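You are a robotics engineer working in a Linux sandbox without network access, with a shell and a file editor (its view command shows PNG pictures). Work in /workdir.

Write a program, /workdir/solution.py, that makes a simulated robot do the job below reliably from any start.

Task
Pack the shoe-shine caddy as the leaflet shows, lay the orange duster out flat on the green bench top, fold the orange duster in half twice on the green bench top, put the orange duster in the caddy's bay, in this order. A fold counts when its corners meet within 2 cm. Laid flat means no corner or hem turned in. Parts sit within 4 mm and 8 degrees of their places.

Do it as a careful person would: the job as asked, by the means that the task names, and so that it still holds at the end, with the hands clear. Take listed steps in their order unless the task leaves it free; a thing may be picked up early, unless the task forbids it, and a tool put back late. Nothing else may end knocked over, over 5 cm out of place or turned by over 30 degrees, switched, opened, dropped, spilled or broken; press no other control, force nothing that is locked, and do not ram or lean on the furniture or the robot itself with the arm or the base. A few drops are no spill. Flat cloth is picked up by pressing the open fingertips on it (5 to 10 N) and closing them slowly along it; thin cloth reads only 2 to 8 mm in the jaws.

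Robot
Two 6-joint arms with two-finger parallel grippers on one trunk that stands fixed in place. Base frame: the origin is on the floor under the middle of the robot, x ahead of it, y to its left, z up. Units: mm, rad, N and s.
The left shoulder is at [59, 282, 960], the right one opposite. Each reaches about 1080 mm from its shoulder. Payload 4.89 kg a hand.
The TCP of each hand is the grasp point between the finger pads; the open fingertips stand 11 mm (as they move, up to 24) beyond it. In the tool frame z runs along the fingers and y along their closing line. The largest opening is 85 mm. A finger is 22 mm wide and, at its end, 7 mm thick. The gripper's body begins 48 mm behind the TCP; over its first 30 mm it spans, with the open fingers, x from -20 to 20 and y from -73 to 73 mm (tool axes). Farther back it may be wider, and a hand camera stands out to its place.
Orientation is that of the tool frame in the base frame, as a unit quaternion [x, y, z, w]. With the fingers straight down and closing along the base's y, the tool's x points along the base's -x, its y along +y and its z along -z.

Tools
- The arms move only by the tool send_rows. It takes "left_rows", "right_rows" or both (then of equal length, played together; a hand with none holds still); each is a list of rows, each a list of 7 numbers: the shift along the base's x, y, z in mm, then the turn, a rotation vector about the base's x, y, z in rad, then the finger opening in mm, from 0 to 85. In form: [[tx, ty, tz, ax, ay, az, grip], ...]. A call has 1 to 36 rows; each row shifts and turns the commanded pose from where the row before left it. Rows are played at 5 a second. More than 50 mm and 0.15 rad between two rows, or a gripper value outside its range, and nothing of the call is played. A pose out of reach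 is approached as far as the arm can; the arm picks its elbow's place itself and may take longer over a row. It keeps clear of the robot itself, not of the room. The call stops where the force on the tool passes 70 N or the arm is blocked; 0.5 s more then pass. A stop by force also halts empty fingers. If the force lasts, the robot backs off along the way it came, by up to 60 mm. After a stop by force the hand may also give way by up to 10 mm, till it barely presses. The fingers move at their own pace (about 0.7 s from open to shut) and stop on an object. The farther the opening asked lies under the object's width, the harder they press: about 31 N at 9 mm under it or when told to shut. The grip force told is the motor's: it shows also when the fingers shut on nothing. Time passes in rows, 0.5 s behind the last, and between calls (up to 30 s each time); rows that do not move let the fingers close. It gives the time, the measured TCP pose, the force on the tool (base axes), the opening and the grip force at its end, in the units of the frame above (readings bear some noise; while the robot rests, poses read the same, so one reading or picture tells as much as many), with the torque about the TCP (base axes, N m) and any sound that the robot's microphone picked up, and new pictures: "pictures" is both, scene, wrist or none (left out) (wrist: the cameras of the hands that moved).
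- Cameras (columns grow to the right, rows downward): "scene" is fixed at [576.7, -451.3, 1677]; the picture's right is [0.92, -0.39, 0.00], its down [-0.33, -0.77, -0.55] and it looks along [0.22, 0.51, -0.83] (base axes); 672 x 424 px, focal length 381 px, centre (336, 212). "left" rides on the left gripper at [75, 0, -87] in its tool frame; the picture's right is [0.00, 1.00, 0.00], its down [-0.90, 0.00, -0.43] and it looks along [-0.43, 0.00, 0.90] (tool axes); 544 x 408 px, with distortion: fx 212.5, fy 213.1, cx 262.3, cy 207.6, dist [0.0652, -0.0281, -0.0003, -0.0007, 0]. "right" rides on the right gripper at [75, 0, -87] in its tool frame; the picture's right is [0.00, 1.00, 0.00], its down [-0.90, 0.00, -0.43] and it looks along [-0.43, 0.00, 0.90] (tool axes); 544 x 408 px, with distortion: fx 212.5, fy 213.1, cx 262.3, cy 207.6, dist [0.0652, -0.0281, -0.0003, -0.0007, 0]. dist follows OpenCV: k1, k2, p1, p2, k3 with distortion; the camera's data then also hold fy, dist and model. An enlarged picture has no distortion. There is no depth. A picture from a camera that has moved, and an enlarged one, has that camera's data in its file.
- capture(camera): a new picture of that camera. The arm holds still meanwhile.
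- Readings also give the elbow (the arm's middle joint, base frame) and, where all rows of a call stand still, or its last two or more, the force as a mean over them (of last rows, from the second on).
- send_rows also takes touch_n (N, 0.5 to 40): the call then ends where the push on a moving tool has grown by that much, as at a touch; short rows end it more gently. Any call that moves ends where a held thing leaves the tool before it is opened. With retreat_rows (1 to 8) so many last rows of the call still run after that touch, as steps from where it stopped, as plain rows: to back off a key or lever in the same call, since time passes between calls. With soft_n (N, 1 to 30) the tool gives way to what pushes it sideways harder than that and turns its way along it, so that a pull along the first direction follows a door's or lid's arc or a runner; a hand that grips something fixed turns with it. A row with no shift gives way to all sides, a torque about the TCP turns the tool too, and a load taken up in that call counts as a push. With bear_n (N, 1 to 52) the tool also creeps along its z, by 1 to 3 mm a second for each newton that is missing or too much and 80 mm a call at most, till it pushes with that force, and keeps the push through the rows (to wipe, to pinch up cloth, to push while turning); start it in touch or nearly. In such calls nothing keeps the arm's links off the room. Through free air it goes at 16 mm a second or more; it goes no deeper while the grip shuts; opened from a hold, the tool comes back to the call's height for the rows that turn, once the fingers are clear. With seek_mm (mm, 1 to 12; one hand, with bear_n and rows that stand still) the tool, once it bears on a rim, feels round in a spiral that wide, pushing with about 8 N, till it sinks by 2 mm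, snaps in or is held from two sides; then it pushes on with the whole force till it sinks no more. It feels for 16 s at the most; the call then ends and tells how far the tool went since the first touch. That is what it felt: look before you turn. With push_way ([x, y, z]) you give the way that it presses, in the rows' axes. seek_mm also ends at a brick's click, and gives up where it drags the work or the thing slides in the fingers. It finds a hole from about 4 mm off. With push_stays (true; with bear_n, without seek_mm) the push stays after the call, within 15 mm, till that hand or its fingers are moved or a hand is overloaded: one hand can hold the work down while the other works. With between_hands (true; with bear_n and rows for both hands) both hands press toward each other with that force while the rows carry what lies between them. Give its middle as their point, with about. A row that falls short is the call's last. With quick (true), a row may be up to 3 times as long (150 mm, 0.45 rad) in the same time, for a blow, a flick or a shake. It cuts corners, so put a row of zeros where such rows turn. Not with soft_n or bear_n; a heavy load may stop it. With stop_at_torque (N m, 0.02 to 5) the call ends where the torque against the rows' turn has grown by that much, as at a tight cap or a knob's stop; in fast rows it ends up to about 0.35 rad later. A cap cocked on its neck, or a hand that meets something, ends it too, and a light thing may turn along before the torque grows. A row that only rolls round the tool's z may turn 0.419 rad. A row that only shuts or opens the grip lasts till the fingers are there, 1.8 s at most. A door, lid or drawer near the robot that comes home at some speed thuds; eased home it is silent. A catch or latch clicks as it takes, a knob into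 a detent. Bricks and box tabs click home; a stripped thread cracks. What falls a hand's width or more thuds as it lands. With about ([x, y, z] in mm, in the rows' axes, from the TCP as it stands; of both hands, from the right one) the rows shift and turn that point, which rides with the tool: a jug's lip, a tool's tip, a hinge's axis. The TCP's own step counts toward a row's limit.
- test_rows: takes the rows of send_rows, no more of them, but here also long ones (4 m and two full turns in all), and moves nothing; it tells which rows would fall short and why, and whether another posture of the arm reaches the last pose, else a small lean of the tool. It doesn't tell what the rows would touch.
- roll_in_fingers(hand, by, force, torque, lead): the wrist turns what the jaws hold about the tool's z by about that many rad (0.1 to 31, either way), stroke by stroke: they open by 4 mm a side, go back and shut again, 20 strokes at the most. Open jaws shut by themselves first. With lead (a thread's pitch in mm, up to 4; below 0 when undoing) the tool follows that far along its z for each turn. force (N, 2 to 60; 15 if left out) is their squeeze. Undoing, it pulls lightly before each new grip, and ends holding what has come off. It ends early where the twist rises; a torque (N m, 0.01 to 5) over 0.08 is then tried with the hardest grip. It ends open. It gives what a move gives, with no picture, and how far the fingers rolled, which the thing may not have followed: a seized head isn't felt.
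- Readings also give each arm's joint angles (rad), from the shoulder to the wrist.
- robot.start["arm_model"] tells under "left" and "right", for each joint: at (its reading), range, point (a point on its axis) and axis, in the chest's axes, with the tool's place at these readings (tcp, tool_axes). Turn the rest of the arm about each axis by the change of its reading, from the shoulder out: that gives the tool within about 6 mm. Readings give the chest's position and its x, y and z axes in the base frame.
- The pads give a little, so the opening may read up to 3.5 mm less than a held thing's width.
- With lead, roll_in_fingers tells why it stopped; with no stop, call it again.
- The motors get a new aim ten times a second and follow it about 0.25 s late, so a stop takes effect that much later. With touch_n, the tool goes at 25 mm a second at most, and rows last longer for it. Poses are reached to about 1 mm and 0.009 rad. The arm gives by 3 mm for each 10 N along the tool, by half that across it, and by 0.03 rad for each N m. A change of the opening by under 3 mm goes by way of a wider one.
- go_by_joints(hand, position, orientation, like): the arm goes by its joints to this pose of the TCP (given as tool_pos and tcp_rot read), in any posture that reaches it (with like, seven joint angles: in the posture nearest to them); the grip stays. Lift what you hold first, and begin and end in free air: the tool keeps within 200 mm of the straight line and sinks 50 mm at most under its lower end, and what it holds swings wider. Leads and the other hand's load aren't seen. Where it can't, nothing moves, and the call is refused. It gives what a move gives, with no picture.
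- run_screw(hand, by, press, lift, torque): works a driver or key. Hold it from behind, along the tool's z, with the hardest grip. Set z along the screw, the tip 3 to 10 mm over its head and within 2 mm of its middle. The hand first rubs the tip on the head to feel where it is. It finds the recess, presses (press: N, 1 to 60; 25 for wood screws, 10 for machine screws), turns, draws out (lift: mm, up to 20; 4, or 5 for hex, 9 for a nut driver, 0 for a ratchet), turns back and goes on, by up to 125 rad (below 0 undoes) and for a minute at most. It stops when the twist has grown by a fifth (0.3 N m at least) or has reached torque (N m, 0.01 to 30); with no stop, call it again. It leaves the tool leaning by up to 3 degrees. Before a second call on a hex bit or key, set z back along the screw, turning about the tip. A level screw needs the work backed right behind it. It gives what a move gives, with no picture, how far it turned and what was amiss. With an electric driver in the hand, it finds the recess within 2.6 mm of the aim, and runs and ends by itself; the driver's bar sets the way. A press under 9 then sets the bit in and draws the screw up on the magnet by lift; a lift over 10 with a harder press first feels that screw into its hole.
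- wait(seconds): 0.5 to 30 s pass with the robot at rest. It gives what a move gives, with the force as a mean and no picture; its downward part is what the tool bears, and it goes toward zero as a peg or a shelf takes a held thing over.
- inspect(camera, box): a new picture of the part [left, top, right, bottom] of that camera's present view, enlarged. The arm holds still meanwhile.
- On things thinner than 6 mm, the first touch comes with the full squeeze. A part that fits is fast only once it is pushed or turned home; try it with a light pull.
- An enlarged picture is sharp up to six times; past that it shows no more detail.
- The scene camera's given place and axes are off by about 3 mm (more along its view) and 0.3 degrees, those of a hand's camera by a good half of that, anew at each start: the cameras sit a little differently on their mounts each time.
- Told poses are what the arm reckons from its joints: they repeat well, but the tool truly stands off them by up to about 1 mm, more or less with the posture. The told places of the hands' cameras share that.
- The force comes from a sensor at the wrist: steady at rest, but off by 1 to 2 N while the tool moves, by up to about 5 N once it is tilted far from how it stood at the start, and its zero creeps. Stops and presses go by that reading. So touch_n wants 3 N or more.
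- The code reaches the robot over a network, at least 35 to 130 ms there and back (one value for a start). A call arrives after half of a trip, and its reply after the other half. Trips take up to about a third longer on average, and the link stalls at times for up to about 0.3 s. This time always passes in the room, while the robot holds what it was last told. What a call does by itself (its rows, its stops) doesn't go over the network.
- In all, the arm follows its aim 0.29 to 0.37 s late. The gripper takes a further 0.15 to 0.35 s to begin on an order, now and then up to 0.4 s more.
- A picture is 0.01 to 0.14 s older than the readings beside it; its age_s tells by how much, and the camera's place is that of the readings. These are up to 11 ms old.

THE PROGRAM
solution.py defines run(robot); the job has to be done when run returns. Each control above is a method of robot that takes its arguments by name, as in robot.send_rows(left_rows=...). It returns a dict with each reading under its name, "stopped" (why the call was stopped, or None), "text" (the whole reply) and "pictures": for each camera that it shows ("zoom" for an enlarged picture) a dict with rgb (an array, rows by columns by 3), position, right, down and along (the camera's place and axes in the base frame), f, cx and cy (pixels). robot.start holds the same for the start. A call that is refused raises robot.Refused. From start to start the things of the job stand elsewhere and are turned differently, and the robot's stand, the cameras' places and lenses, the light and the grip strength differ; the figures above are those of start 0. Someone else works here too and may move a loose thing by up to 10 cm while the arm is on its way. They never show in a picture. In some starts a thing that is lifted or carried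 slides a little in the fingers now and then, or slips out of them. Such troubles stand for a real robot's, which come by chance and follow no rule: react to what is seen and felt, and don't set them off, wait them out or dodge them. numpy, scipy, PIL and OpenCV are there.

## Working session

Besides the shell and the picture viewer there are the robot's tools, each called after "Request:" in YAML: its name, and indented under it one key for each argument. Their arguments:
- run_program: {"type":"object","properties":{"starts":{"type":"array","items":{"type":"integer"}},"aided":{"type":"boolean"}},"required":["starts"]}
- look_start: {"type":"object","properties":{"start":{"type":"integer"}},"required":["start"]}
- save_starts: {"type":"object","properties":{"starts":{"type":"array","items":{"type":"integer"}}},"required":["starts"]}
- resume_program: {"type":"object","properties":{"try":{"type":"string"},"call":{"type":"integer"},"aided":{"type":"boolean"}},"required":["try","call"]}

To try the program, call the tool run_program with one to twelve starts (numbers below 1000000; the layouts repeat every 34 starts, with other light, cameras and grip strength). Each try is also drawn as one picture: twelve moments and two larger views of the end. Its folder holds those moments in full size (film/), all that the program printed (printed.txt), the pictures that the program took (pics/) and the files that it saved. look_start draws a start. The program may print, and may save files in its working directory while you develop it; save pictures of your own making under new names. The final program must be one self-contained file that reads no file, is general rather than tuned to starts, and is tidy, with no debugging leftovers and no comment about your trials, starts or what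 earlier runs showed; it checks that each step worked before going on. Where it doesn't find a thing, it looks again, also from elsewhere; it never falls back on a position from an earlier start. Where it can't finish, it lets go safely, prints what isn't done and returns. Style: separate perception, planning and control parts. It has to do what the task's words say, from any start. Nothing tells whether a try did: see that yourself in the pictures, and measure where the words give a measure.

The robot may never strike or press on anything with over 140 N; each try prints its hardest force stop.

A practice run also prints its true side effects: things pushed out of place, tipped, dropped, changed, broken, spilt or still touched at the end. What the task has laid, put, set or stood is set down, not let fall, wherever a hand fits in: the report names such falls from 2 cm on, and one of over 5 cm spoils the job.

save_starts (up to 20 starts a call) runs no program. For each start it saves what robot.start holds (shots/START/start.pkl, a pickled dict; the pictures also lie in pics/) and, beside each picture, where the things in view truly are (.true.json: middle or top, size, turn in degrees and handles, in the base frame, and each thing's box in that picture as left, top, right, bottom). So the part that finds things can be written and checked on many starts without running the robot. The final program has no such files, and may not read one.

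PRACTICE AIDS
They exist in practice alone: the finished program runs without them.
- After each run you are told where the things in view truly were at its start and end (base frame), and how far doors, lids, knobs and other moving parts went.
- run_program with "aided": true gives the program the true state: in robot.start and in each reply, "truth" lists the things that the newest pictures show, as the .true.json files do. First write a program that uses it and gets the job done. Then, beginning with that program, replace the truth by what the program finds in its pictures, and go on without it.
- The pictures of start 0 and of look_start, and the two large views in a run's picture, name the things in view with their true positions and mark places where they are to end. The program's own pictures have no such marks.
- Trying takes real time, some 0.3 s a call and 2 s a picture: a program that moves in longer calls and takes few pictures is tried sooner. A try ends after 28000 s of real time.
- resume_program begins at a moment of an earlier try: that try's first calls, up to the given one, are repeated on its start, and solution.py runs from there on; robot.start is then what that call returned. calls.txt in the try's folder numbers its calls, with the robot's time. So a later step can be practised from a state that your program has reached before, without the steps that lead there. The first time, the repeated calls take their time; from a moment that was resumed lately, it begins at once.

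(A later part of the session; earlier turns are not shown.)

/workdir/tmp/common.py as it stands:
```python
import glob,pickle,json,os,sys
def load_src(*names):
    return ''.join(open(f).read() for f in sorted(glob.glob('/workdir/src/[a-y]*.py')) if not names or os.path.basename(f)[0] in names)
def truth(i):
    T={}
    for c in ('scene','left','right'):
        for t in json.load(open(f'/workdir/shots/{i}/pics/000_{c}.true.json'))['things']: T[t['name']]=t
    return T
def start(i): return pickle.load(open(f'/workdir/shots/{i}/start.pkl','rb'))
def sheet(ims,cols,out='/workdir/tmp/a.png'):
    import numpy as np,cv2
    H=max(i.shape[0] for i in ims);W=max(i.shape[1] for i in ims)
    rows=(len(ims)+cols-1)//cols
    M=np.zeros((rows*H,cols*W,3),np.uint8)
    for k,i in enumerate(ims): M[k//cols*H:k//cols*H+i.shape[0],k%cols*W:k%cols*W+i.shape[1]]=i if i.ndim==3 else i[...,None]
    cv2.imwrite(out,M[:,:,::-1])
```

```bash
cd /workdir; cat src/c3_cloth.py; cat exp/cl.py; cat exp/all.py; cat tmp/cs.sh
```

```text
# ======================================================================================
# Perception: the duster
# ======================================================================================

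ALONG_HEM = 13.0  # from a corner to the middle of the fingers that work on it
FLAT = 10.0  # how far a hem or corner of the flat duster may seem to fall short


def orangeness(rgb):
    """Above zero on the duster, below it on the green bench; half-way at the border."""
    rgb = rgb.astype(np.float32)
    return (rgb[..., 0] - 1.1 * rgb[..., 1]) / (rgb[..., 0] + rgb[..., 1] + 20.0)


@dataclass
class Corner:
    """A sharp tip of the duster's outline. Its two sides run from it in the outline's sense."""
    tip: np.ndarray
    before: np.ndarray
    after: np.ndarray
    score: float

    @property
    def inward(self):
        return unit(self.before + self.after)


def trace_outline(mask, grid):
    """The largest outline of a mask, anticlockwise in the base frame, a point each mm."""
    contours, _ = cv2.findContours(mask.astype(np.uint8), cv2.RETR_EXTERNAL, cv2.CHAIN_APPROX_NONE)
    if not contours:
        return None
    line = grid.place(max(contours, key=cv2.contourArea)[:, 0, ::-1])
    if len(line) < 50:
        return None
    line = ndimage.gaussian_filter1d(line, 1.0, axis=0, mode="wrap")
    if cv2.contourArea(line.astype(np.float32), True) < 0:
        line = line[::-1]
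    line = np.vstack([line, line[:1]])
    run = np.r_[0, np.cumsum(np.linalg.norm(np.diff(line, axis=0), axis=1))]
    marks = np.arange(0, run[-1], 1.0)
    return np.c_[np.interp(marks, run, line[:, 0]), np.interp(marks, run, line[:, 1])]


def fit_line(points):
    """A point of the line, its way from the first point to the last, and the misfit."""
    middle = points.mean(0)
    _, spread, axes = np.linalg.svd(points - middle, full_matrices=False)
    way = axes[0] * np.sign((points[-1] - points[0]) @ axes[0])
    return middle, way, spread[1] / np.sqrt(len(points))


def cross2(a, b):
    return a[..., 0] * b[..., 1] - a[..., 1] * b[..., 0]


def find_corners(outline):
    """The outline's tips, best first: sharp, square ones with straight sides score near 1."""
    count = len(outline)
    back, forth = np.roll(outline, 9, 0) - outline, np.roll(outline, -9, 0) - outline
    bend = np.pi - np.arctan2(cross2(forth, back), np.sum(forth * back, 1)) % (2 * np.pi)
    peaks = (bend == ndimage.maximum_filter1d(bend, 19, mode="wrap")) & (bend > 0.6)
    corners = []
    for i in np.flatnonzero(peaks):
        sides = [outline[(i + sense * np.arange(4, 46)) % count] for sense in (-1, 1)]
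        (a, way_a, _), (b, way_b, _) = [fit_line(side[:16]) for side in sides]
        if cross2(way_b, way_a) < 0.25:
            continue
        tip = a + way_a * cross2(b - a, way_b) / cross2(way_a, way_b)
        (_, before, misfit_a), (_, after, misfit_b) = [fit_line(side) for side in sides]
        opening = np.arctan2(cross2(after, before), after @ before)
        blunt = max(np.linalg.norm(outline - tip, axis=1).min() - 1.0, 0.0)
        skew = (opening - np.pi / 2) / (0.3 if opening > np.pi / 2 else 0.5)
        flaws = skew ** 2 + (blunt / 1.5) ** 2 + (misfit_a ** 2 + misfit_b ** 2) / 1.2 ** 2
        corners.append(Corner(tip if blunt < 3 else outline[i], before, after, float(1 / (1 + flaws))))
    return sorted(corners, key=lambda corner: -corner.score)


@dataclass
class Flaw:
    """A hem or corner that falls short of the full square."""
    way: np.ndarray  # out of the square
    depth: float
    spots: list  # points of the square's rim, each with the depth there


@dataclass
class Duster:
    """The duster as it shows from above."""
    outline: np.ndarray
    whole: bool = True  # whether the sight took in all of it
    shadows: callable = None  # gives how dark the thin shadows on it are, at some points

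    @staticmethod
    def oblong(middle, way, length, width):
        """How it would show, neatly folded."""
        rim = Prism(length / 2, width / 2, 0, 0).rim(0)[:, :2]
        outline = np.linspace(rim, np.roll(rim, -1, 0), 100, endpoint=False).swapaxes(0, 1).reshape(-1, 2)
        return Duster(middle + outline @ turn2(angle_of(way)).T)

    @cached_property
    def share(self):
        """The part of its full area that it covers."""
        return cv2.contourArea(self.outline.astype(np.float32)) / DUSTER_SIDE ** 2

    @cached_property
    def middle(self):
        return (self.outline.min(0) + self.outline.max(0)) / 2

    @cached_property
    def corners(self):
        return find_corners(self.outline)

    @cached_property
    def box(self):
        """The sides and the turn of the smallest box round it."""
        _, sides, degrees = cv2.minAreaRect(self.outline.astype(np.float32))
        return sides, np.radians(degrees)

    @property
    def yaws(self):
        """The ways out of the four sides of that box."""
        return self.box[1] + np.arange(4) * np.pi / 2

    @cached_property
    def tips(self):
        """The outermost points toward the corners of that box, anticlockwise."""
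        return self.outline[(self.outline @ heading(self.yaws + np.pi / 4)).argmax(0)]

    def tip_toward(self, way):
        return self.tips[(self.tips @ way).argmax()]

    @property
    def sides(self):
        return np.linalg.norm(np.roll(self.tips, -1, 0) - self.tips, axis=1)

    @property
    def side_middles(self):
        return (np.roll(self.tips, -1, 0) + self.tips) / 2

    @property
    def diagonals(self):
        return np.linalg.norm(self.tips[:2] - self.tips[2:], axis=1)

    def inset(self, point):
        """How far a point lies inside its outline."""
        return cv2.pointPolygonTest(self.outline.astype(np.float32), tuple(map(float, point)), True)

    def misfit(self, length, width):
        """By how much its sides and diagonals differ from those of an oblong, at the most."""
        return max(np.abs(np.sort(self.sides) - (width, width, length, length)).max(),
                   np.abs(self.diagonals - np.hypot(length, width)).max())

    def is_folded(self, length, slack=0.0):
        """Whether its outline is that of the duster folded to this length: once, or twice."""
        half = DUSTER_SIDE / 2
        if length > half:
            return self.misfit(length, half) < 18 + slack and np.all(np.sort(self.box[0]) < (half + 10.5 + slack, length + 17 + slack))
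        return self.misfit(half, half) < 25 and max(self.box[0]) < half + 9.5 + slack

    def lies_in_bay(self, caddy):
        outline = into(caddy, np.c_[self.outline, np.zeros(len(self.outline))])
        return BAY.side_distance(outline).max() < 4 and 0.2 < self.share < 0.28 and self.misfit(DUSTER_SIDE / 2, DUSTER_SIDE / 2) < 28

    @property
    def open(self):
        """Whether it lies spread out, but for its hems and corners."""
        return self.share > 0.78 and self.sides.min() > 0.7 * DUSTER_SIDE and self.sides.max() < DUSTER_SIDE + 25

    def reach(self, yaw, across):
        """Where the outline begins and ends along a way, on a line so far to its left."""
        local = self.outline @ turn2(yaw)
        off = np.abs(local[:, 1] - across)
        along = local[off < off.min() + 1.0, 0]
        return along.min(), along.max()

    @cached_property
    def flaws(self):
        """How far each hem and each corner may be turned in. What a width lacks is laid to both its ends."""
        flaws = []
        for yaw in self.yaws:
            across = self.outline @ left_of(heading(yaw))
            stations = np.linspace(across.min() + 18, across.max() - 18, 4)
            spans = np.array([self.reach(yaw, y) for y in stations])
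            depths = DUSTER_SIDE - np.ptp(spans, axis=1)
            rim = np.c_[spans[:, 0] + DUSTER_SIDE, stations] @ turn2(yaw).T
            flaws.append(Flaw(heading(yaw), depths[1:3].max(), [spot for spot in zip(rim, depths) if spot[1] > 4]))
        for yaw in self.yaws + np.pi / 4:
            chord = (self.outline @ heading(yaw)).max() - 20
            low, high = self.reach(yaw - np.pi / 2, chord)
            depth = (high - low) / 2 - 20
            flaws.append(Flaw(heading(yaw), depth, [(turn2(yaw) @ (chord + 20 + depth, -(low + high) / 2), depth)]))
        return flaws

    def flap_shows(self, flaw):
        """Whether something lies turned in on top there: its edge then casts a shadow."""
        aside = np.arange(-10, 11, 5)[:, None] * left_of(flaw.way)
        bands = (rim - (depth + np.arange(3, depth + 14))[:, None, None] * flaw.way + aside for rim, depth in flaw.spots)
        return any(np.median(self.shadows(band).max(0)) > 0.1 for band in bands)

    @property
    def turned_in(self):
        if not self.open:
            return np.inf
        return max(0.7 * self.misfit(DUSTER_SIDE, DUSTER_SIDE), *(flaw.depth for flaw in self.flaws))

    def lanes(self, way):
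        """The ends and the middle of the side that faces a way, and the way square out of that side."""
        side = np.argmax((np.roll(self.tips, -1, 0) - self.tips) @ left_of(way) / self.sides)
        a, b = self.tips[side], self.tips[(side + 1) % 4]
        along = unit(b - a)
        return [a + ALONG_HEM * along, (a + b) / 2, b - ALONG_HEM * along], -left_of(along)

    def curl(self, rim, outward):
        """How far in from a point of the rim the shadow of a turned-back hem or fold lies; 0 if there is none."""
        depths = np.arange(6, 92)
        lane = rim - depths[:, None, None] * outward + np.arange(-6, 7, 3)[:, None] * left_of(outward)
        shadow = np.median(ndimage.maximum_filter1d(self.shadows(lane), 5, axis=0), axis=1)
        return depths[shadow > 0.14].max(initial=2) - 2


def thin_shadows(rgb, mask):
    """How much darker than its surroundings each pixel well inside a mask is."""
    light = cv2.GaussianBlur(np.log(rgb[..., :2].sum(2, dtype=np.float32) + 10), (0, 0), 1.0)
    core = ndimage.binary_erosion(mask, iterations=4)
    return (ndimage.grey_closing(light * core, 11) - light) * core


def find_duster(sight, scene, z):
    """The duster's outline on the level plane at height z, or None."""
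    hidden, wooden = sight.hidden.copy(), np.zeros_like(sight.hidden)
    for frame, piece in scene.things():
        sight.cover(wooden if piece in (BAY, *BAY_WALLS) else hidden, out_of(frame, piece.corners))
    orange = sight.likeness["orange"]
    if not (orange > 0.7).any():
        return None
    warmth = sight.tones[..., 1] + 0.35 * sight.tones[..., 0]  # the same in light and in shade
    warmer_than_wood = warmth - np.median(warmth[orange > 0.7]) + 0.1
    dye = np.where(wooden, warmer_than_wood > 0, orange + sight.likeness["brown"] + sight.likeness["red"])
    border = np.where(wooden, warmer_than_wood, orangeness(sight.rgb) - 0.03)

    def dyed_patch(grid, iterations):
        points = grid.points(z)
        dyed = (sight.sample(dye, points) > 0.5) & sight.shows(points, hidden) & scene.on_bench(points[..., :2], -3)
        return large_patches(ndimage.binary_opening(dyed, iterations=iterations)), points

    coarse = Grid(scene.bench - 20, scene.bench + BENCH_SIZE, 4.0)
    patch, points = dyed_patch(coarse, 1)
    if sight.sample(orange, points)[patch].sum() * coarse.step ** 2 < 2000:
        return None
    grid = Grid(points[patch].min(0)[:2] - 120, points[patch].max(0)[:2] + 120, 1.0)
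    patch, points = dyed_patch(grid, 2)
    mask = ndimage.binary_dilation(patch, iterations=4) & (sight.sample(border, points) > 0)
    mask = ndimage.binary_opening(ndimage.binary_fill_holes(ndimage.binary_closing(mask, iterations=2)))
    outline = trace_outline(mask, grid)
    cut = ndimage.binary_dilation(mask, iterations=3) & ~sight.shows(points)
    shadows = partial(grid.read, thin_shadows(sight.sample(sight.rgb, points), mask))
    return None if outline is None else Duster(outline, not cut.any(), shadows)
import json
BUDGET=[1500,1350]
def vary(F): pass
def job(place):
    T={}
    for c in ('scene','left','right'):
        for s in (START%34,START%34+34):
            for t in json.load(open(f'/workdir/shots/{s}/pics/000_{c}.true.json'))['things']: T[t['name']]=t
    for p,hole in zip(place.scene.parts,[h for k in LEAFLET_ORDER for h in k.holes]):
        p.hole=hole; t=T.get(p.name)
        if t: p.frame=frame_at((*t['centre'][:2],740),np.radians(t['yaw']))
    while True:
        F=Folder(place); vary(F); F.finish(); print('DONE')
SPY=PLACE=None; STRAY=[]; SEEN=[]; REC=[]; CUR={}; BUDGET=[1500,4200]; VERB=0
np.set_printoptions(precision=1,suppress=True,linewidth=200)
def ints(a): return np.round(a).astype(int).tolist()
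def own(): return np.array(SPY.truth['orange duster']['own_corners'])
def which(p):
    d=np.linalg.norm(own()[:,:2]-p[:2],axis=1); return f'{d.argmin()}' if d.min()<22 else '-'
def gaps(way):
    C=own(); pairs=min(([(0,1),(2,3)],[(0,3),(1,2)]),key=lambda ps:sum(np.linalg.norm(C[i]-C[j]) for i,j in ps))
    out=[]
    for i,j in sorted(pairs,key=lambda p:-C[p[0],1]):
        v=(C[i]-C[j])*np.sign(C[i,2]-C[j,2]+1e-3); out.append(ints([v[:2]@way,v[:2]@left_of(way),v[2]]))
    return out
def spreadof(): C=own(); return f'SPREAD {np.linalg.norm(C[:,None]-C,axis=2).max():.0f} xy {np.linalg.norm(C[:,None,:2]-C[:,:2],axis=2).max():.0f}'
def packet(way,spine):
    C=own(); P=(C-C[C[:,2].argmin()])[np.argsort(C[:,2])]; return spreadof(),ints(np.c_[P[:,:2]@way,P[:,:2]@spine,P[:,2]][1:])
def record(kind,**k):
    t=SPY.truth['orange duster']; REC.append(dict(kind=kind,after=dict(n=SPY.n,C=own(),open=t['lies_open'],top=t['top_z']),**k)); pickle.dump(REC,open('rec.pkl','wb'))
def closeup(F,d,loose,kind):
    tip=d.tip_toward(loose); z=F.scene.floor_at(d.middle); h=F.place.nearer_hand(tip)
    if F.place.go_to_look(h,tip-15*unit(loose),270):
        F.hands.close_up(h,Prism.disc(62,z,z+20,tuple(tip-25*unit(loose))).corners); REC[-1]['close']=dict(n=SPY.n,C=own(),mount=F.hands.mounts[h],z=z); pickle.dump(REC,open('rec.pkl','wb'))
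def keep(tag,part,sights,xy):
    sc=PLACE.scene
    STRAY.append(dict(tag=tag,n=SPY.n,name=part.name,xy=xy,truth=SPY.truth.get(part.name),caddy=sc.caddy,bench=sc.bench,leaflet=[(f,(p.half_length,p.half_width,p.low,p.high,p.rounding,p.middle)) for f,p in sc.leaflet],
        parts=[(p.frame,p.hole,p.packed) for p in sc.parts],sights=[{k:v for k,v in s.__dict__.items() if k not in('tones','likeness')} for s in sights])); pickle.dump(STRAY,open('stray.pkl','wb'))
def note(tag,part=None,*a):
    try: note_(tag,part,*a)
    except Exception as e: print('note failed',tag,repr(e))
    if tag in('seen','trip') and (SPY.n>BUDGET[0] or time.time()-SPY.t0>BUDGET[1]): raise KeyError('budget')
def note_(tag,part=None,*a):
    R=SPY; H=PLACE.hands; t=R.truth.get(part.name) if part else None; head=f"[{R.n} {R.last['clock']:.0f} r{time.time()-R.t0:.0f}] {tag} {part.name if part else ''}"
    if tag=='pick':
        fr,found,st=a; g=st.grasp
        print(head,f"yaw {st.pose.yaw:.2f} open {st.opening} found {found:.2f} moved",fr[:2,3]-part.frame[:2,3],'err',out_of(fr,part.kind.middle)-t['centre'], '' if part.kind.round else f"{np.degrees(wrap(yaw_of(fr)-np.radians(t['yaw']),np.pi)):.1f}")
    elif tag=='gripped': print(head,R.last[a[0]+'_gripper_width'],R.last[a[0]+'_gripper_force'],R.last[a[0]+'_force'])
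    elif tag=='held':
        hold,found,st=a; g=st.grasp; pose=H.pose(g.hand); nom=pose.frame@g.hold; now=pose.frame@hold
        print(head,f'found {found:.2f} tip {st.tip:.2f} foot shift',now[:3,3]-nom[:3,3],f'tilt {np.degrees(np.arccos(min(1,now[:3,2]@nom[:3,2]))):.1f}','true',(t['centre']-out_of(nom,g.kind.middle),t['tilt']))
        R.extra.append((R.n,part.name,pose.frame,g.hold,H.mounts[g.hand],H.width(g.hand),t))
    elif tag=='caddy':
        c=R.truth['shoe-shine caddy']; print(head,f'found {a[1]:.2f} moved',a[0][:2,3]-PLACE.scene.caddy[:2,3],'err',a[0][:2,3]-c['centre'][:2],f'yaw {np.degrees(yaw_of(a[0])):.2f}')
    elif tag in('down','seek','slide'): print(head,H.pose(a[0]).pos-a[1].pos,R.last[a[0]+'_force'],R.last[a[0]+'_ft_torque'],(a[2] or '')[:30])
    elif tag=='surveyed': print(head,[(p.name[:3]+p.name[-3:],None if p.frame is None else np.round(np.linalg.norm(p.frame[:2,3]-R.truth[p.name]['centre'][:2]),1).item()) for p in PLACE.scene.loose if p.frame is None or np.linalg.norm(p.frame[:2,3]-R.truth[p.name]['centre'][:2])>4])
    elif tag=='wide': keep(tag,part,*a); print(head,len(a[0]),'spot err',a[1]-t['centre'][:2],'true z',t['centre'][2],'tilt',t['tilt'])
    elif tag=='cores': pass
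    elif tag=='stray':
        sights,xy,fits=a; keep(tag,part,sights,xy)
        print(head,len(sights),'spot err',xy-t['centre'][:2],*[f"| err {out_of(fr,part.kind.middle)-t['centre']} tilt {np.degrees(tilt_of(fr)):.0f} merit {me:.2f} found {fo:.2f}" for fr,me,fo in fits])
    elif tag=='trip':
        p=a[0]; print(head,p and f'{p.pick.grasp.hand} pitch {p.pick.grasp.pitch:.2f} grip {p.pick.grasp.grip:.0f} seats {p.seats} put tilt {tilt_of(p.put.frame):.1f} cost {p.cost:.0f}')
    elif tag=='left':
        c=R.truth['shoe-shine caddy']
        print(head,f'packed {part.packed} found {a[2]:.2f}',a[1][:2,3]-PLACE.scene.seat(part)[:2,3],'true in caddy',turn2(-np.radians(c['yaw']+90))@(np.array(t['centre'][:2])-c['centre'][:2])-part.hole,'foot',t['foot_top_z'][0],'tilt',t['tilt'])
    elif tag=='seen':
        d=a[0]; t=R.truth['orange duster']; C=own(); SEEN.append((R.n,d.outline,t,H.mounts))
        if d.open: x=f"in {d.turned_in:.0f} true {ints(np.linalg.norm(C-np.roll(C,-1,0),axis=1)-270)} z {ints(C[:,2]-741)}"
        elif min(d.misfit(270,135),d.misfit(135,135))<25: x=f"{ints(np.r_[d.sides,d.diagonals])} box {ints(d.box[0])} top {t['top_z']}"
        else: x=' '.join(f'{which(k.tip)}:{k.score:.1f}' for k in d.corners[:4])
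        print(head,f"{d.share:.2f}/{t['lies_open']}",x,'' if d.whole else 'CUT')
    elif tag=='plan': CUR['plan']=' '.join(f"{h[0]}:{which(p.edge)}" for h,p in a[0].pinches.items())
    elif tag=='pinched': print(head,CUR['plan'],*[f"w{H.width(h)} g{H.squeeze(h):.0f}" for h,p in a[0].pinches.items()])
    elif tag=='laid': CUR['w']=H.width(next(iter(a[0].paths))); print(head,CUR['w'])
    elif tag=='flaw': print('    wipe',f"{np.degrees(wrap(angle_of(a[0].way)-a[1].yaw)):.0f}deg",ints([d for _,d in a[0].spots]))
    elif tag=='flat': print('FLAT')
    elif tag=='turned': CUR['spine']=a[1]
    elif tag=='neaten':
        d,way,length,F=a; rims,out=d.lanes(way); curls=[int(d.curl(r,out)) for r in rims]
        if length>200: record('fold1',way=way); print('FOLD1',curls,*gaps(way),d.is_folded(length,F.slack))
        else: record('fold2',way=way,spine=CUR['spine']); closeup(F,d,way-CUR['spine'],'fold2') if d.is_folded(length,F.slack) and max(curls)<14 else 0; print('FOLD2',curls if (rims[0]-rims[2])@CUR['spine']<0 else curls[::-1],*packet(way,CUR['spine']),d.is_folded(length,F.slack))
    elif tag=='stowed':
        hd,d,F,way,spine=a; (h,p),=hd.pinches.items(); print('    turn',round(hd.paths[h][-1].yaw-hd.grips[h].yaw,1)); T=turn2(hd.paths[h][-1].yaw-hd.grips[h].yaw); way,spine=T@way,T@spine; record('stow',way=way,spine=spine); closeup(F,d,way-spine,'stow')
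        print('STOWED',*packet(way,spine),'wall',ints(BAY.side_distance(into(F.scene.caddy,np.c_[d.outline,0*d.outline[:,0]])).max()),'turn',ints(np.degrees(wrap(d.yaws[0]-yaw_of(F.scene.caddy),np.pi/2))),d.lies_in_bay(F.scene.caddy))
    else: print(head,*a)
def job(place): Packer(place).pack(); print('PACKED'); Folder(place).finish(); print('DONE')
def run(robot):
    global SPY,PLACE
    SPY=R=Spy(robot); PLACE=place=Workplace(R); R.extra=[]; sc=place.scene
    try:
        place.get_bearings(); b=np.array(R.truth['green bench top']['top'][:2])
        print('bench',b,'err',sc.bench-b+[355,695],'caddy err',sc.caddy[:2,3]-b+[135,110],'leaflet',len(sc.leaflet))
        job(place)
    except (Trouble,KeyError) as e: print('GAVE UP',repr(e))
    except Exception:
        import traceback; print(traceback.format_exc())
    finally:
        pickle.dump(R.extra,open('extra.pkl','wb')); pickle.dump(SEEN,open('seen.pkl','wb')); R.save(); print('real',time.time()-R.t0)
#!/bin/bash
# compact cloth summary of a run
for d in /workdir/runs/$1_start${2:-*}; do echo; echo "=== ${d##*start} $(head -1 $d/dev.txt | cut -c1-18)"; sed -n '2,$p' $d/dev.txt | sed -n "${FROM:-1,\$}p" | grep -v "call \|caddy  \|laid  " | sed -E 's/^\[([0-9]+) [0-9]+ r[0-9]+\] seen /\1/; s/^\[[^]]*\] pinched //; s/ g[0-9]+//g; s/duster: //; s/; looking again//; s/    step /s/; s/it is not in the jaws/LOST/; s/, /,/g; s/ true / /; s/[0-9.]+\///; s/ \[[0-9,]+\] box/ box/; s/ top [0-9.]+//; s/( [-0-9]:[01]\.[0-9])+//; s/  +/ /g' | awk '{printf "%s|", $0} /FLAT|DONE|FOLD.*(True|False)$/ {printf "\n"}'; done
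```

```bash
cd /workdir; tmp/cs.sh 105 | head -200; cat tmp/sh.py tmp/sv.py; ls runs | tail -40
```

```text
=== 239 bench [630.   0.] 
24 0.3 | l:3 r:- w2.4 w4.4|48 0.37 | l:3 r:2 w2.4 w1.2|LOST|66 0.27 | l:- r:1 w3.2 w0.0|LOST|83 0.25 | l:- r:0 w3.2 w2.4|102 0.44 | l:- r:- w4.8 w2.4|124 0.91 in 36 [2,3,-8,-49] z [0,13,3,0] | l:0 r:1 w2.4 w2.0|152 0.98 in 4 [-2,1,-1,1] z [8,0,0,8] |FLAT|
 r:2 l:3 w2.4 w2.0|174 0.52 box [280,138] |FOLD1 [0,0,12] [-1,2,2] [-9,1,8] True|
 r:- w16.8|187 0.25 box [133,141] |FOLD2 [64,75,89] SPREAD 70 xy 70 [[0,3,2],[-70,-3,7],[-61,-3,23]] True|
229 0.27 box [143,144] |FOLD2 [0,0,0] SPREAD 27 xy 27 [[15,23,1],[0,2,2],[8,15,8]] True|
 l:2 w4.0|249 0.28 | turn -2.2|STOWED SPREAD 111 xy 111 [[73,83,0],[53,60,0],[65,70,12]] wall -11 turn -1 True|260 0.28 box [136,173] | turn -2.2|STOWED SPREAD 116 xy 116 [[88,70,0],[83,81,0],[51,62,0]] wall -7 turn 1 True|DONE|
268 0.28 box [138,175] | l:- w3.2|[278 651 r1064] weighed [-0.5 0.5 -0. ]|285 0.23 | l:- r:- w4.0 w2.8|303 0.29 | l:- r:3 w3.2 w4.4|324 0.25 |GAVE UP KeyError('budget')|real 1372.6287059783936|
=== 240 bench [930. 100.] 
24 0.37 | l:3 r:1 w2.9 w4.0|48 0.53 | l:3 r:0 w2.5 w2.1|70 0.99 in 17 [-14,-28,0,0] z [12,0,5,13] | l:2 r:1 w2.9 w2.5|96 0.99 in 23 [-19,-21,-2,3] z [0,19,17,0] | wipe -142deg [23]|104 1.0 in 9 [-3,-5,-3,3] z [0,18,17,0] |FLAT|
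 r:0 l:3 w2.5 w2.5|123 0.52 box [280,137] |FOLD1 [0,0,0] [-2,7,7] [5,-6,1] True|
 l:- w4.0|134 0.28 box [140,142] |FOLD2 [17,18,0] SPREAD 22 xy 22 [[-21,-4,3],[-6,-1,3],[-1,0,4]] True|
150 0.28 box [140,144] |FOLD2 [0,0,0] SPREAD 23 xy 23 [[-21,-8,3],[-6,-1,3],[-2,-1,4]] True|
 l:0 w7.2|173 0.26 | turn -2.5|STOWED SPREAD 28 xy 28 [[-5,-5,1],[-22,-12,6],[-1,5,12]] wall -7 turn 0 False|it does not lie folded in the bay|178 0.26 | l:- w4.0|[188 450 r651] weighed [-0.4 -0.1 0.3]|195 0.3 box [185,149] | l:- r:0 w0.8 w5.1|LOST|212 0.31 | l:- r:0 w2.5 w4.0|231 0.41 | l:- r:- w2.1 w2.5|254 0.5 | l:3 r:0 w2.5 w2.5|276 0.97 in 19 [-36,-14,-5,-9] z [15,0,0,12] | l:2 r:1 w2.5 w5.1|301 0.98 in 7 [-5,-11,-7,3] z [0,10,12,9] |FLAT|
 r:0 l:3 w2.5 w2.5|325 0.52 box [284,138] |FOLD1 [32,0,0] [-22,-6,4] [-7,-3,3] True|
341 0.53 box [285,140] |FOLD1 [32,0,0] [-21,-5,5] [-6,-4,3] True|
356 0.52 box [284,140] |GAVE UP KeyError('budget')|real 1361.1751942634583|
=== 241 bench [780.  50.] 
24 0.28 | l:3 r:- w2.1 w3.1|48 0.8 | l:2 r:1 w2.3 w2.9|75 0.98 in 11 [-16,-10,-3,-2] z [9,15,7,7] | l:3 r:0 w2.3 w2.3|100 0.99 in 16 [-17,-11,2,1] z [0,0,0,8] |a hand fell short of its goal|107 0.99 in 16 [-17,-11,2,1] z [0,0,0,8] | l:2 r:1 w2.3 w2.3|135 1.0 in 14 [-16,-6,0,5] z [3,21,7,4] | wipe -136deg [14]|143 1.0 in 13 [-15,-4,0,6] z [3,21,7,4] | wipe -136deg [13]|151 0.99 in 27 [-4,-4,1,5] z [3,-4,6,4] | l:3 r:0 w2.3 w2.3|174 1.0 in 6 [-1,7,1,3] z [3,0,0,8] |FLAT|
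 r:1 l:2 w1.6 w2.3|193 0.52 box [279,137] |FOLD1 [7,0,0] [-4,-2,16] [-7,-8,19] True|
 l:- w6.5|204 0.28 box [141,138] |FOLD2 [19,17,0] SPREAD 28 xy 22 [[3,0,7],[3,3,11],[-18,-3,21]] True|
220 0.28 box [140,139] |FOLD2 [11,0,0] SPREAD 16 xy 15 [[3,0,3],[4,0,5],[-10,-5,8]] True|
 l:2 w3.9|240 0.25 box [138,143] | turn -2.9|STOWED SPREAD 38 xy 32 [[19,-11,1],[20,-12,2],[-2,-32,20]] wall -7 turn 0 True|244 0.25 box [137,143] | turn -2.9|STOWED SPREAD 38 xy 32 [[19,-11,1],[20,-12,2],[-2,-32,20]] wall -7 turn 1 True|DONE|
252 0.25 box [139,144] | l:- w2.1|[262 598 r829] weighed [ 0.5 0.2 -0.1]|269 0.24 | l:- r:- w3.1 w2.3|286 0.32 | l:- r:1 w4.4 w2.3|306 0.27 box [151,197] | l:- r:0 w1.6 w2.3|335 0.49 | l:2 r:- w2.1 w2.3|357 0.97 in 24 [-26,-29,-12,-4] z [0,16,0,10] |GAVE UP KeyError('budget')|real 1392.9060804843903|
=== 242 bench [730. 100.] 
26 0.3 | l:0 r:- w2.4 w2.0|55 0.39 | l:0 r:3 w0.0 w2.4|LOST|73 0.39 | l:- r:3 w7.2 w2.4|100 0.54 | l:2 r:3 w2.0 w2.0|125 0.96 in 11 [-3,-1,-5,-2] z [8,0,0,0] | l:1 r:0 w2.4 w2.4|147 0.99 in 5 [0,1,-1,3] z [8,9,3,6] |FLAT|
 r:3 l:2 w2.4 w2.4|166 0.52 box [279,137] |FOLD1 [0,0,20] [2,-2,2] [5,13,0] True|
174 0.52 box [278,137] |FOLD1 [0,0,0] [1,-2,3] [-1,-8,2] True|
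 l:- w6.8|185 0.27 box [140,140] |FOLD2 [13,14,0] SPREAD 21 xy 17 [[3,-3,2],[-14,-1,13],[-11,3,18]] True|
194 0.27 box [139,140] |FOLD2 [12,9,0] SPREAD 20 xy 16 [[3,-2,2],[-14,-1,13],[-9,4,17]] True|
 l:1 w4.4|214 0.26 box [143,140] | turn -3.0|STOWED SPREAD 30 xy 22 [[10,-7,11],[-8,0,22],[-12,-6,27]] wall -2 turn -5 True|225 0.27 box [142,139] | turn -3.0|STOWED SPREAD 22 xy 19 [[14,-9,2],[-4,-13,14],[-1,-4,16]] wall -3 turn -5 True|DONE|
233 0.27 box [144,140] | l:- w6.4|[243 596 r864] weighed [-0.5 0.5 -0.2]|250 0.28 | l:1 r:- w2.4 w4.0|276 0.4 | l:2 r:0 w2.4 w2.4|302 0.46 | l:3 r:0 w2.4 w3.6|333 0.93 in 40 [-25,-26,-16,-14] z [1,0,2,18] | l:2 r:- w2.4 w10.0|355 0.99 in 10 [-5,-6,-4,-1] z [1,9,9,5] |GAVE UP KeyError('budget')|real 1412.8278169631958|
=== 243 bench [880.  50.] 
24 0.44 | l:0 r:2 w2.7 w2.4|49 0.44 | l:1 r:2 w2.7 w2.4|78 0.99 in 19 [-2,-1,-27,-14] z [3,15,13,0] | l:0 r:3 w2.7 w2.4|111 0.81 in 64 [-60,3,-113,-27] z [7,0,0,1] | l:1 r:2 w2.4 w2.4|136 0.99 in 16 [3,3,-17,-18] z [2,11,10,0] | l:0 r:3 w2.7 w2.4|170 0.8 in 65 [-57,8,-84,-48] z [1,0,0,1] | l:1 r:2 w2.7 w2.4|196 0.98 in 28 [3,6,-25,-45] z [2,11,10,0] | l:2 r:- w2.4 w3.7|221 0.97 in 37 [2,1,-32,-58] z [0,11,2,0] | l:1 r:0 w2.4 w2.4|253 0.98 in 20 [3,2,-14,-23] z [6,9,8,32] | l:1 r:0 w2.0 w2.4|282 0.99 in 17 [1,6,-11,-20] z [5,0,7,31] | l:1 r:0 w2.4 w2.4|306 0.99 in 16 [5,0,-10,-20] z [5,0,7,31] | l:1 r:0 w2.7 w2.4|331 0.99 in 16 [5,0,-10,-19] z [5,0,7,31] | l:1 r:0 w2.4 w2.4|355 0.99 in 16 [5,0,-11,-20] z [4,0,7,31] | l:1 r:0 w2.4 w2.4|379 0.99 in 16 [5,1,-10,-18] z [5,0,7,31] | l:1 r:0 w2.4 w2.4|405 1.0 in 16 [5,0,-10,-19] z [5,0,7,31] | l:1 r:0 w2.4 w2.4|427 1.0 in 16 [6,0,-9,-20] z [5,0,7,31] |GAVE UP KeyError('budget')|real 1366.908659696579|
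=== 244 bench [580. 150.] 
24 0.26 box [157,172] | l:3 r:- w2.4 w7.5|51 0.39 | l:3 r:2 w0.0 w2.4|LOST|65 0.41 | l:3 r:2 w2.0 w2.4|81 0.65 | l:0 r:1 w2.4 w2.0|107 1.0 in 8 [0,6,-2,-3] z [5,0,0,12] |FLAT|
 r:2 l:3 w2.4 w2.4|130 0.51 box [138,280] |FOLD1 [0,0,18] [4,8,1] [-12,4,19] True|
139 0.52 box [138,281] |FOLD1 [0,0,0] [-3,-8,0] [-4,4,12] True|
 l:- w4.4|150 0.27 box [142,145] |FOLD2 [0,30,0] SPREAD 26 xy 25 [[-6,-4,0],[6,7,10],[-18,1,15]] False|
166 0.27 box [143,144] |FOLD2 [16,0,0] SPREAD 25 xy 24 [[-5,-4,0],[8,6,4],[-14,-2,10]] True|
175 0.26 box [144,144] |FOLD2 [17,0,0] SPREAD 24 xy 23 [[-5,-4,0],[7,6,3],[-14,-2,9]] True|
184 0.26 box [143,144] |FOLD2 [16,0,0] SPREAD 23 xy 23 [[-5,-4,0],[7,6,4],[-14,-2,8]] True|
 l:2 w6.5|205 0.25 box [148,140] | turn -1.5|STOWED SPREAD 31 xy 31 [[-3,2,5],[18,7,16],[1,-18,18]] wall -7 turn 0 True|217 0.25 box [148,140] | turn -1.5|STOWED SPREAD 51 xy 44 [[-6,-20,0],[24,-32,13],[14,-42,27]] wall 6 turn 11 False|it does not lie folded in the bay|223 0.25 box [149,142] | l:- w4.4|[232 536 r784] weighed [-0.2 0.3 0.6]|239 0.2 | l:1 r:- w2.7 w6.8|257 0.34 | l:2 r:- w2.7 w8.5|285 0.78 in 64 [-2,-48,-38,-96] z [0,11,14,8] | l:1 r:0 w2.4 w2.7|320 0.97 in 26 [-3,4,-30,-31] z [10,0,3,5] | l:2 r:1 w2.7 w2.0|344 0.98 in 27 [-8,-4,-33,-26] z [9,0,5,3] | l:3 r:0 w2.7 w2.4|380 0.98 in 17 [-7,-4,-21,-18] z [2,12,5,12] |GAVE UP KeyError('budget')|real 1420.2065761089325|
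=== 245 bench [830.  50.] 
26 0.3 | l:3 r:- w2.0 w3.3|52 0.64 | l:3 r:0 w2.3 w2.3|87 1.0 in 5 [3,3,-1,-1] z [5,0,1,10] |FLAT|
 r:1 l:2 w2.3 w2.3|107 0.51 |FOLD1 [0,0,0] [2,-1,3] [-7,1,18] False|
it is not folded neatly|110 0.51 | l:- r:- w2.3 w2.3|135 0.5 box [282,155] | l:- r:- w2.6 w11.9|168 0.51 box [286,142] | l:- r:- w3.6 w5.0|193 0.47 box [295,138] | l:- r:- w5.6 w2.6|220 0.46 box [301,130] | l:- w5.0|[228 526 r760] weighed [-0.9 -0.3 -0.7]|234 0.28 | l:- r:- w3.3 w4.3|259 0.38 | l:3 r:0 w4.0 w2.6|285 0.53 | l:1 r:0 w2.3 w2.0|313 0.94 in 22 [-45,-17,-16,-21] z [0,11,8,0] | l:2 r:3 w2.3 w2.3|347 0.98 in 18 [-23,-15,-22,-27] z [15,0,1,16] |GAVE UP KeyError('budget')|real 1351.3216683864594|
=== 247 bench [630. 100.] 
24 0.29 | l:0 r:- w0.0 w2.5|LOST|42 0.3 | l:0 r:- w2.2 w2.5|69 0.4 | l:0 r:1 w2.5 w2.9|94 1.0 in 5 [-4,-1,1,-1] z [9,10,8,0] |FLAT|
 r:2 l:3 w2.5 w2.5|117 0.52 box [283,142] |FOLD1 [0,0,0] [13,10,13] [-1,8,2] True|
 l:- w3.6|128 0.27 box [143,139] |FOLD2 [23,17,0] SPREAD 33 xy 32 [[-8,-17,0],[3,-7,3],[-27,-17,10]] True|
144 0.27 box [146,141] |FOLD2 [20,0,0] SPREAD 33 xy 32 [[-8,-18,0],[5,-11,3],[-24,-21,6]] False|
153 0.27 box [146,141] |FOLD2 [21,0,0] SPREAD 33 xy 33 [[-9,-18,0],[3,-12,3],[-25,-20,6]] False|
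162 0.27 box [146,142] |FOLD2 [0,0,0] SPREAD 33 xy 33 [[-9,-17,0],[4,-11,3],[-25,-20,6]] False|
it is not folded neatly|164 0.27 box [148,144] | l:0 r:- w0.0 w11.9|LOST|178 0.26 box [148,146] | l:2 r:- w1.4 w7.2|204 0.31 | l:1 r:- w3.6 w2.5|232 0.65 | l:2 r:3 w2.5 w2.9|261 0.94 in 22 [-35,-27,-7,-20] z [9,4,13,13] | l:1 r:0 w2.9 w2.2|288 0.95 in 23 [-33,-32,7,2] z [0,16,0,0] | wipe 149deg [15]|296 0.96 in 20 [-31,-30,5,1] z [0,15,0,0] | wipe 148deg [14]|304 0.96 in 18 [-31,-31,6,1] z [0,13,0,0] | l:0 r:3 w2.9 w2.5|329 0.96 in 21 [-30,-33,2,2] z [0,13,0,0] | wipe 46deg [15]|337 0.96 in 14 [-18,-33,5,5] z [0,11,0,0] | l:1 r:2 w4.0 w2.9|365 0.98 in 21 [-29,-33,-5,3] z [11,0,10,13] |GAVE UP KeyError('budget')|real 1405.5445940494537|
=== 248 bench [830. 100.] 
24 0.34 | l:3 r:2 w2.3 w2.9|50 0.87 in 24 [0,-15,-22,1] z [0,3,1,1] | l:0 r:1 w2.3 w2.3|72 1.0 in 8 [-2,1,5,5] z [3,16,10,8] |FLAT|
 r:2 l:3 w2.0 w2.3|94 0.53 box [288,147] |FOLD1 [0,0,0] [26,-1,1] [21,-2,10] False|
it is not folded neatly|97 0.53 box [290,148] | l:- r:- w2.9 w2.3|132 0.57 box [288,151] | l:0 r:1 w10.8 w3.2|162 1.0 in 14 [-15,-11,7,3] z [1,18,3,6] | wipe -138deg [14]|170 1.0 in 7 [-9,-4,7,4] z [0,16,3,6] |FLAT|
 r:2 l:3 w2.3 w2.0|192 0.52 box [282,138] |FOLD1 [0,0,0] [-11,2,2] [-1,4,1] True|
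 l:- w9.6|203 0.28 box [140,142] |FOLD2 [17,18,0] SPREAD 25 xy 24 [[-1,10,3],[-21,-3,8],[-12,-1,14]] True|
219 0.28 box [140,143] |FOLD2 [0,11,0] SPREAD 24 xy 24 [[-20,-6,3],[-1,9,3],[-8,-2,6]] True|
 l:0 w4.4|239 0.25 box [141,144] | turn -2.6|STOWED SPREAD 28 xy 25 [[-4,-10,4],[-21,-14,11],[-12,0,21]] wall -6 turn 0 True|260 0.23 CUT| turn -2.6|STOWED SPREAD 141 xy 141 [[22,-87,0],[-77,15,0],[-82,-87,0]] wall 565 turn -42 False|it does not lie folded in the bay|265 0.24 | r:- w6.4|[272 598 r926] weighed [-0.4 -0.1 0.7]|282 0.23 | l:- r:2 w6.8 w2.9|298 0.26 | l:- r:2 w2.3 w0.0|LOST|315 0.27 | l:- r:- w2.0 w0.0|LOST|333 0.3 | l:- r:1 w11.2 w2.0|360 0.55 |GAVE UP KeyError('budget')|real 1466.9113855361938|
=== 249 bench [980.   0.] 
24 0.33 | l:3 r:2 w2.4 w2.4|40 0.58 | l:0 r:3 w2.4 w8.3|66 0.9 in 26 [-1,-35,-45,-6] z [0,12,0,6] | l:1 r:2 w3.2 w2.9|100 0.99 in 6 [-1,-2,-18,2] z [3,8,15,15] |FLAT|
 r:3 l:0 w1.6 w1.9|120 0.52 box [279,139] |FOLD1 [18,0,24] [-13,-2,12] [-7,-13,13] True|
134 0.52 box [280,138] |FOLD1 [0,0,0] [-2,-4,6] [-4,8,2] True|
 l:- w6.7|145 0.28 box [141,140] |FOLD2 [22,21,12] SPREAD 21 xy 20 [[5,3,6],[-10,1,10],[-15,2,12]] True|
161 0.28 box [141,141] |FOLD2 [19,16,11] SPREAD 21 xy 21 [[6,2,5],[-15,-1,8],[-10,-1,8]] True|
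177 0.28 box [141,141] |FOLD2 [19,15,11] SPREAD 20 xy 20 [[5,2,5],[-10,-2,7],[-15,-1,8]] True|
193 0.28 box [141,141] |FOLD2 [18,14,11] SPREAD 19 xy 19 [[5,3,5],[-10,-2,7],[-14,-1,8]] True|
 l:0 w4.8|211 0.23 box [139,145] | turn -2.9|STOWED SPREAD 31 xy 30 [[2,22,3],[-2,-8,9],[22,8,16]] wall -7 turn 5 True|223 0.25 box [139,144] | turn -2.9|STOWED SPREAD 33 xy 33 [[-29,18,0],[-26,-5,0],[-24,-5,3]] wall -2 turn 5 True|DONE|
234 0.25 box [141,147] | l:- w11.5|[245 528 r760] weighed [-0.4 0.2 0.4]|252 0.22 | l:- w3.5|[259 562 r845] weighed [-0.2 -0.5 -0.2]|265 0.26 | l:3 w4.5|[272 592 r913] weighed [-0.2 0.3 0.2]|278 0.4 | l:- r:0 w4.0 w2.4|302 0.76 | l:3 r:0 w11.5 w2.4|324 0.98 in 17 [-22,-21,1,3] z [7,0,7,8] | l:2 r:1 w3.5 w2.9|347 0.95 in 41 [-44,-41,5,5] z [0,1,0,0] | l:3 r:2 w2.4 w2.4|374 0.98 in 14 [-9,-19,-1,-1] z [0,15,0,0] | l:0 r:1 w1.6 w2.4|LOST|394 0.4 |GAVE UP KeyError('budget')|real 1393.948383808136|
=== 252 bench [880. 100.] 
24 0.36 | l:3 r:2 w2.3 w2.3|48 0.94 in 14 [4,-5,-19,4] z [0,3,19,2] | l:0 r:1 w2.3 w2.3|72 1.0 in 6 [7,3,0,4] z [3,10,1,0] |FLAT|
 r:2 l:3 w2.3 w2.3|93 0.46 box [285,122] |FOLD1 [81,56,19] [87,-25,0] [-16,5,13] True|
130 0.44 |FOLD1 [0,48,0] [75,10,1] [-15,-2,15] False|
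it is not folded neatly|133 0.44 | l:- r:- w3.1 w4.7|157 0.48 box [281,135] | l:0 r:1 w2.3 w5.2|189 0.59 | l:0 r:1 w2.1 w3.1|215 0.58 box [284,216] | l:3 r:2 w2.3 w2.3|239 0.97 in 20 [6,-26,1,0] z [7,0,0,11] | l:0 r:1 w2.3 w2.3|264 1.0 in 6 [5,-9,2,3] z [4,13,1,0] |FLAT|
 r:2 l:3 w2.3 w2.3|283 0.54 box [292,153] |FOLD1 [0,0,0] [41,31,17] [5,-18,3] False|
it is not folded neatly|286 0.54 box [294,153] | l:- r:- w2.1 w10.9|308 0.45 box [298,121] | l:- r:- w2.9 w3.1|332 0.45 | l:0 r:1 w2.3 w3.1|364 0.93 in 21 [-1,-43,4,-32] z [5,15,0,0] | l:3 r:2 w9.6 w2.3|393 0.72 |GAVE UP KeyError('budget')|real 1354.36478972435|
=== 254 bench [780.  50.] 
26 0.26 | l:3 r:- w2.3 w2.3|44 0.45 | l:0 r:- w2.3 w2.3|66 0.67 | l:3 r:- w2.3 w2.3|93 0.99 in 8 [2,-3,-6,-11] z [3,3,8,18] |FLAT|
 r:1 l:0 w2.3 w2.3|112 0.51 box [279,141] |FOLD1 [12,0,0] [2,3,3] [-1,-3,8] True|
 r:- w6.3|125 0.27 box [137,142] |FOLD2 [9,9,0] SPREAD 16 xy 10 [[-1,-2,1],[-1,0,10],[-10,2,13]] True|
 l:1 w5.7|145 0.25 | turn -2.8|STOWED SPREAD 38 xy 24 [[9,8,15],[7,23,26],[-2,13,36]] wall -1 turn -2 False|it does not lie folded in the bay|150 0.25 | l:- w4.8|[161 385 r553] weighed [-1.2 0.3 0.3]|168 0.23 | l:3 r:- w3.6 w4.0|193 0.43 | l:0 r:1 w2.3 w8.8|217 0.38 | l:0 r:1 w7.1 w2.3|244 0.97 in 8 [-5,-7,-3,-2] z [0,11,0,0] |FLAT|
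 r:2 l:3 w2.3 w2.3|263 0.46 box [286,128] |FOLD1 [25,43,42] [4,11,9] [5,-3,4] False|
298 0.3 |FOLD1 [12,0,0] [9,9,10] [-18,25,11] False|
it is not folded neatly|301 0.3 | l:3 r:- w2.7 w2.1|325 0.38 | l:0 r:- w2.7 w3.1|346 0.81 in 51 [-16,-98,1,-58] z [6,2,0,0] |GAVE UP KeyError('budget')|real 1358.5233523845673|# sh.py cols w run kinds [filter]: picture and shadow map, turned so that `way` points up
from common import *
import rec
exec(load_src('a','b','c'))
def views(run,kind,cond='1',key='after'):
  cache={}
  for s,r in rec.load(run):
    if r['kind'] in kind and key in r and eval(cond):
        d=f'/workdir/runs/{run}_start{s}'
        if s not in cache: cache={s:({n:p for n,c,p,t in pickle.load(open(d+'/log.pkl','rb')) if c=='zoom'},{x[0]:x for x in pickle.load(open(d+'/seen.pkl','rb'))})}
        L,S=cache[s]; n,o,t,m=S[r[key]['n']]; v=View(L[n]); g=Grid(o.min(0)-20,o.max(0)+20,1.0); z={'fold1':744,'fold2':748,'stow':760}.get(r['kind'],742); rgb=v.sample(v.rgb,g.points(z))
        mask=np.zeros(g.shape,np.uint8); cv2.fillPoly(mask,[np.round(g.cell(o))[:,::-1].astype(np.int32)],1)
        yield s,r,n,v,z,Duster(o,True,partial(g.read,thin_shadows(rgb,mask>0))),np.array(t['own_corners'])
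if __name__=='__main__':
  cols,w,run,kind=int(sys.argv[1]),int(sys.argv[2]),sys.argv[3],sys.argv[4].split(','); ims=[]
  for s,r,n,v,z,d,C in views(run,kind,*sys.argv[5:]):
    way=r['way']; c=d.tips.mean(0); R=np.ptp(d.outline@left_of(way))/2+10; Q=np.ptp(d.outline@way)/2+10; k=2*R/w
    u,x=np.mgrid[Q:-Q:-k,R:-R:-k]; P=c+u[...,None]*way+x[...,None]*left_of(way)
    im=v.sample(v.rgb,np.dstack([P,0*u+z])).copy(); sh=np.clip(d.shadows(P)*1000,0,255).astype(np.uint8); sh=np.dstack([sh,sh,sh*(sh<100)]).astype(np.uint8)
    for q in C:
        y,x=(Q-(q[:2]-c)@way)/k,(R-(q[:2]-c)@left_of(way))/k
        cv2.circle(im,(int(x),int(y)),2,(0,0,255),-1); cv2.putText(im,f'{q[2]-z+5:.0f}',(int(x)+2,int(y)+12),0,.35,(255,255,255))
    cv2.putText(sh,f"{s}/{n} {r.get('width','')}",(2,len(sh)-4),0,.45,(0,255,255)); ims.append(np.vstack([im,sh]))
  sheet(ims,cols)
# sv.py cols w run_start:n,n,.. ... : rectified looks at the duster with its true corners (robot at the bottom)
from common import *
exec(load_src('a','b','c'))
cols,w=int(sys.argv[1]),int(sys.argv[2]); ims=[]
for spec in sys.argv[3:]:
    r,ns=spec.split(':'); d=f'/workdir/runs/{r}'; ns=[int(x) for x in ns.split(',')]
    L={n:p for n,c,p,t in pickle.load(open(d+'/log.pkl','rb')) if c=='zoom' and n in ns}; S={x[0]:x for x in pickle.load(open(d+'/seen.pkl','rb'))}
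    for n in ns:
        _,o,t,m=S[n]; v=View(L[n]); c=(o.min(0)+o.max(0))/2; R=max(np.ptp(o,axis=0).max()/2+12,90); k=2*R/w; z=float(os.environ.get('Z',742))
        u,x=np.mgrid[R:-R:-k,R:-R:-k]; P=np.dstack([c[0]+u,c[1]+x,0*u+z]); im=v.sample(v.rgb,P).copy()
        for i,q in enumerate(np.array(t['own_corners'])):
            p=v.on_plane(v.project(q[None]),z)[0]; y,x=(R-(p[0]-c[0]))/k,(R-(p[1]-c[1]))/k
            cv2.circle(im,(int(x),int(y)),2,(0,0,255),-1); cv2.putText(im,f'{i}:{q[2]-741:.0f}',(int(np.clip(x+2,0,w-40)),int(np.clip(y+12,10,w-4))),0,.4,(255,255,255))
        cv2.putText(im,f"{r[-2:]}/{n}",(w//2-25,w//2),0,.5,(0,0,0)); ims.append(im)
sheet(ims,cols)
090_start80
090_start81
090_start83
090_start85
090_start86
090_start87
094_start85
095_start85
096_start85
097_start85
098_start205
098_start206
098_start207
098_start209
098_start210
098_start211
098_start213
098_start215
098_start218
098_start219
098_start221
098_start222
099_start211
100_start211
101_start211
102_start211
103_start211
104_start211
105_start239
105_start240
105_start241
105_start242
105_start243
105_start244
105_start245
105_start247
105_start248
105_start249
105_start252
105_start254
```

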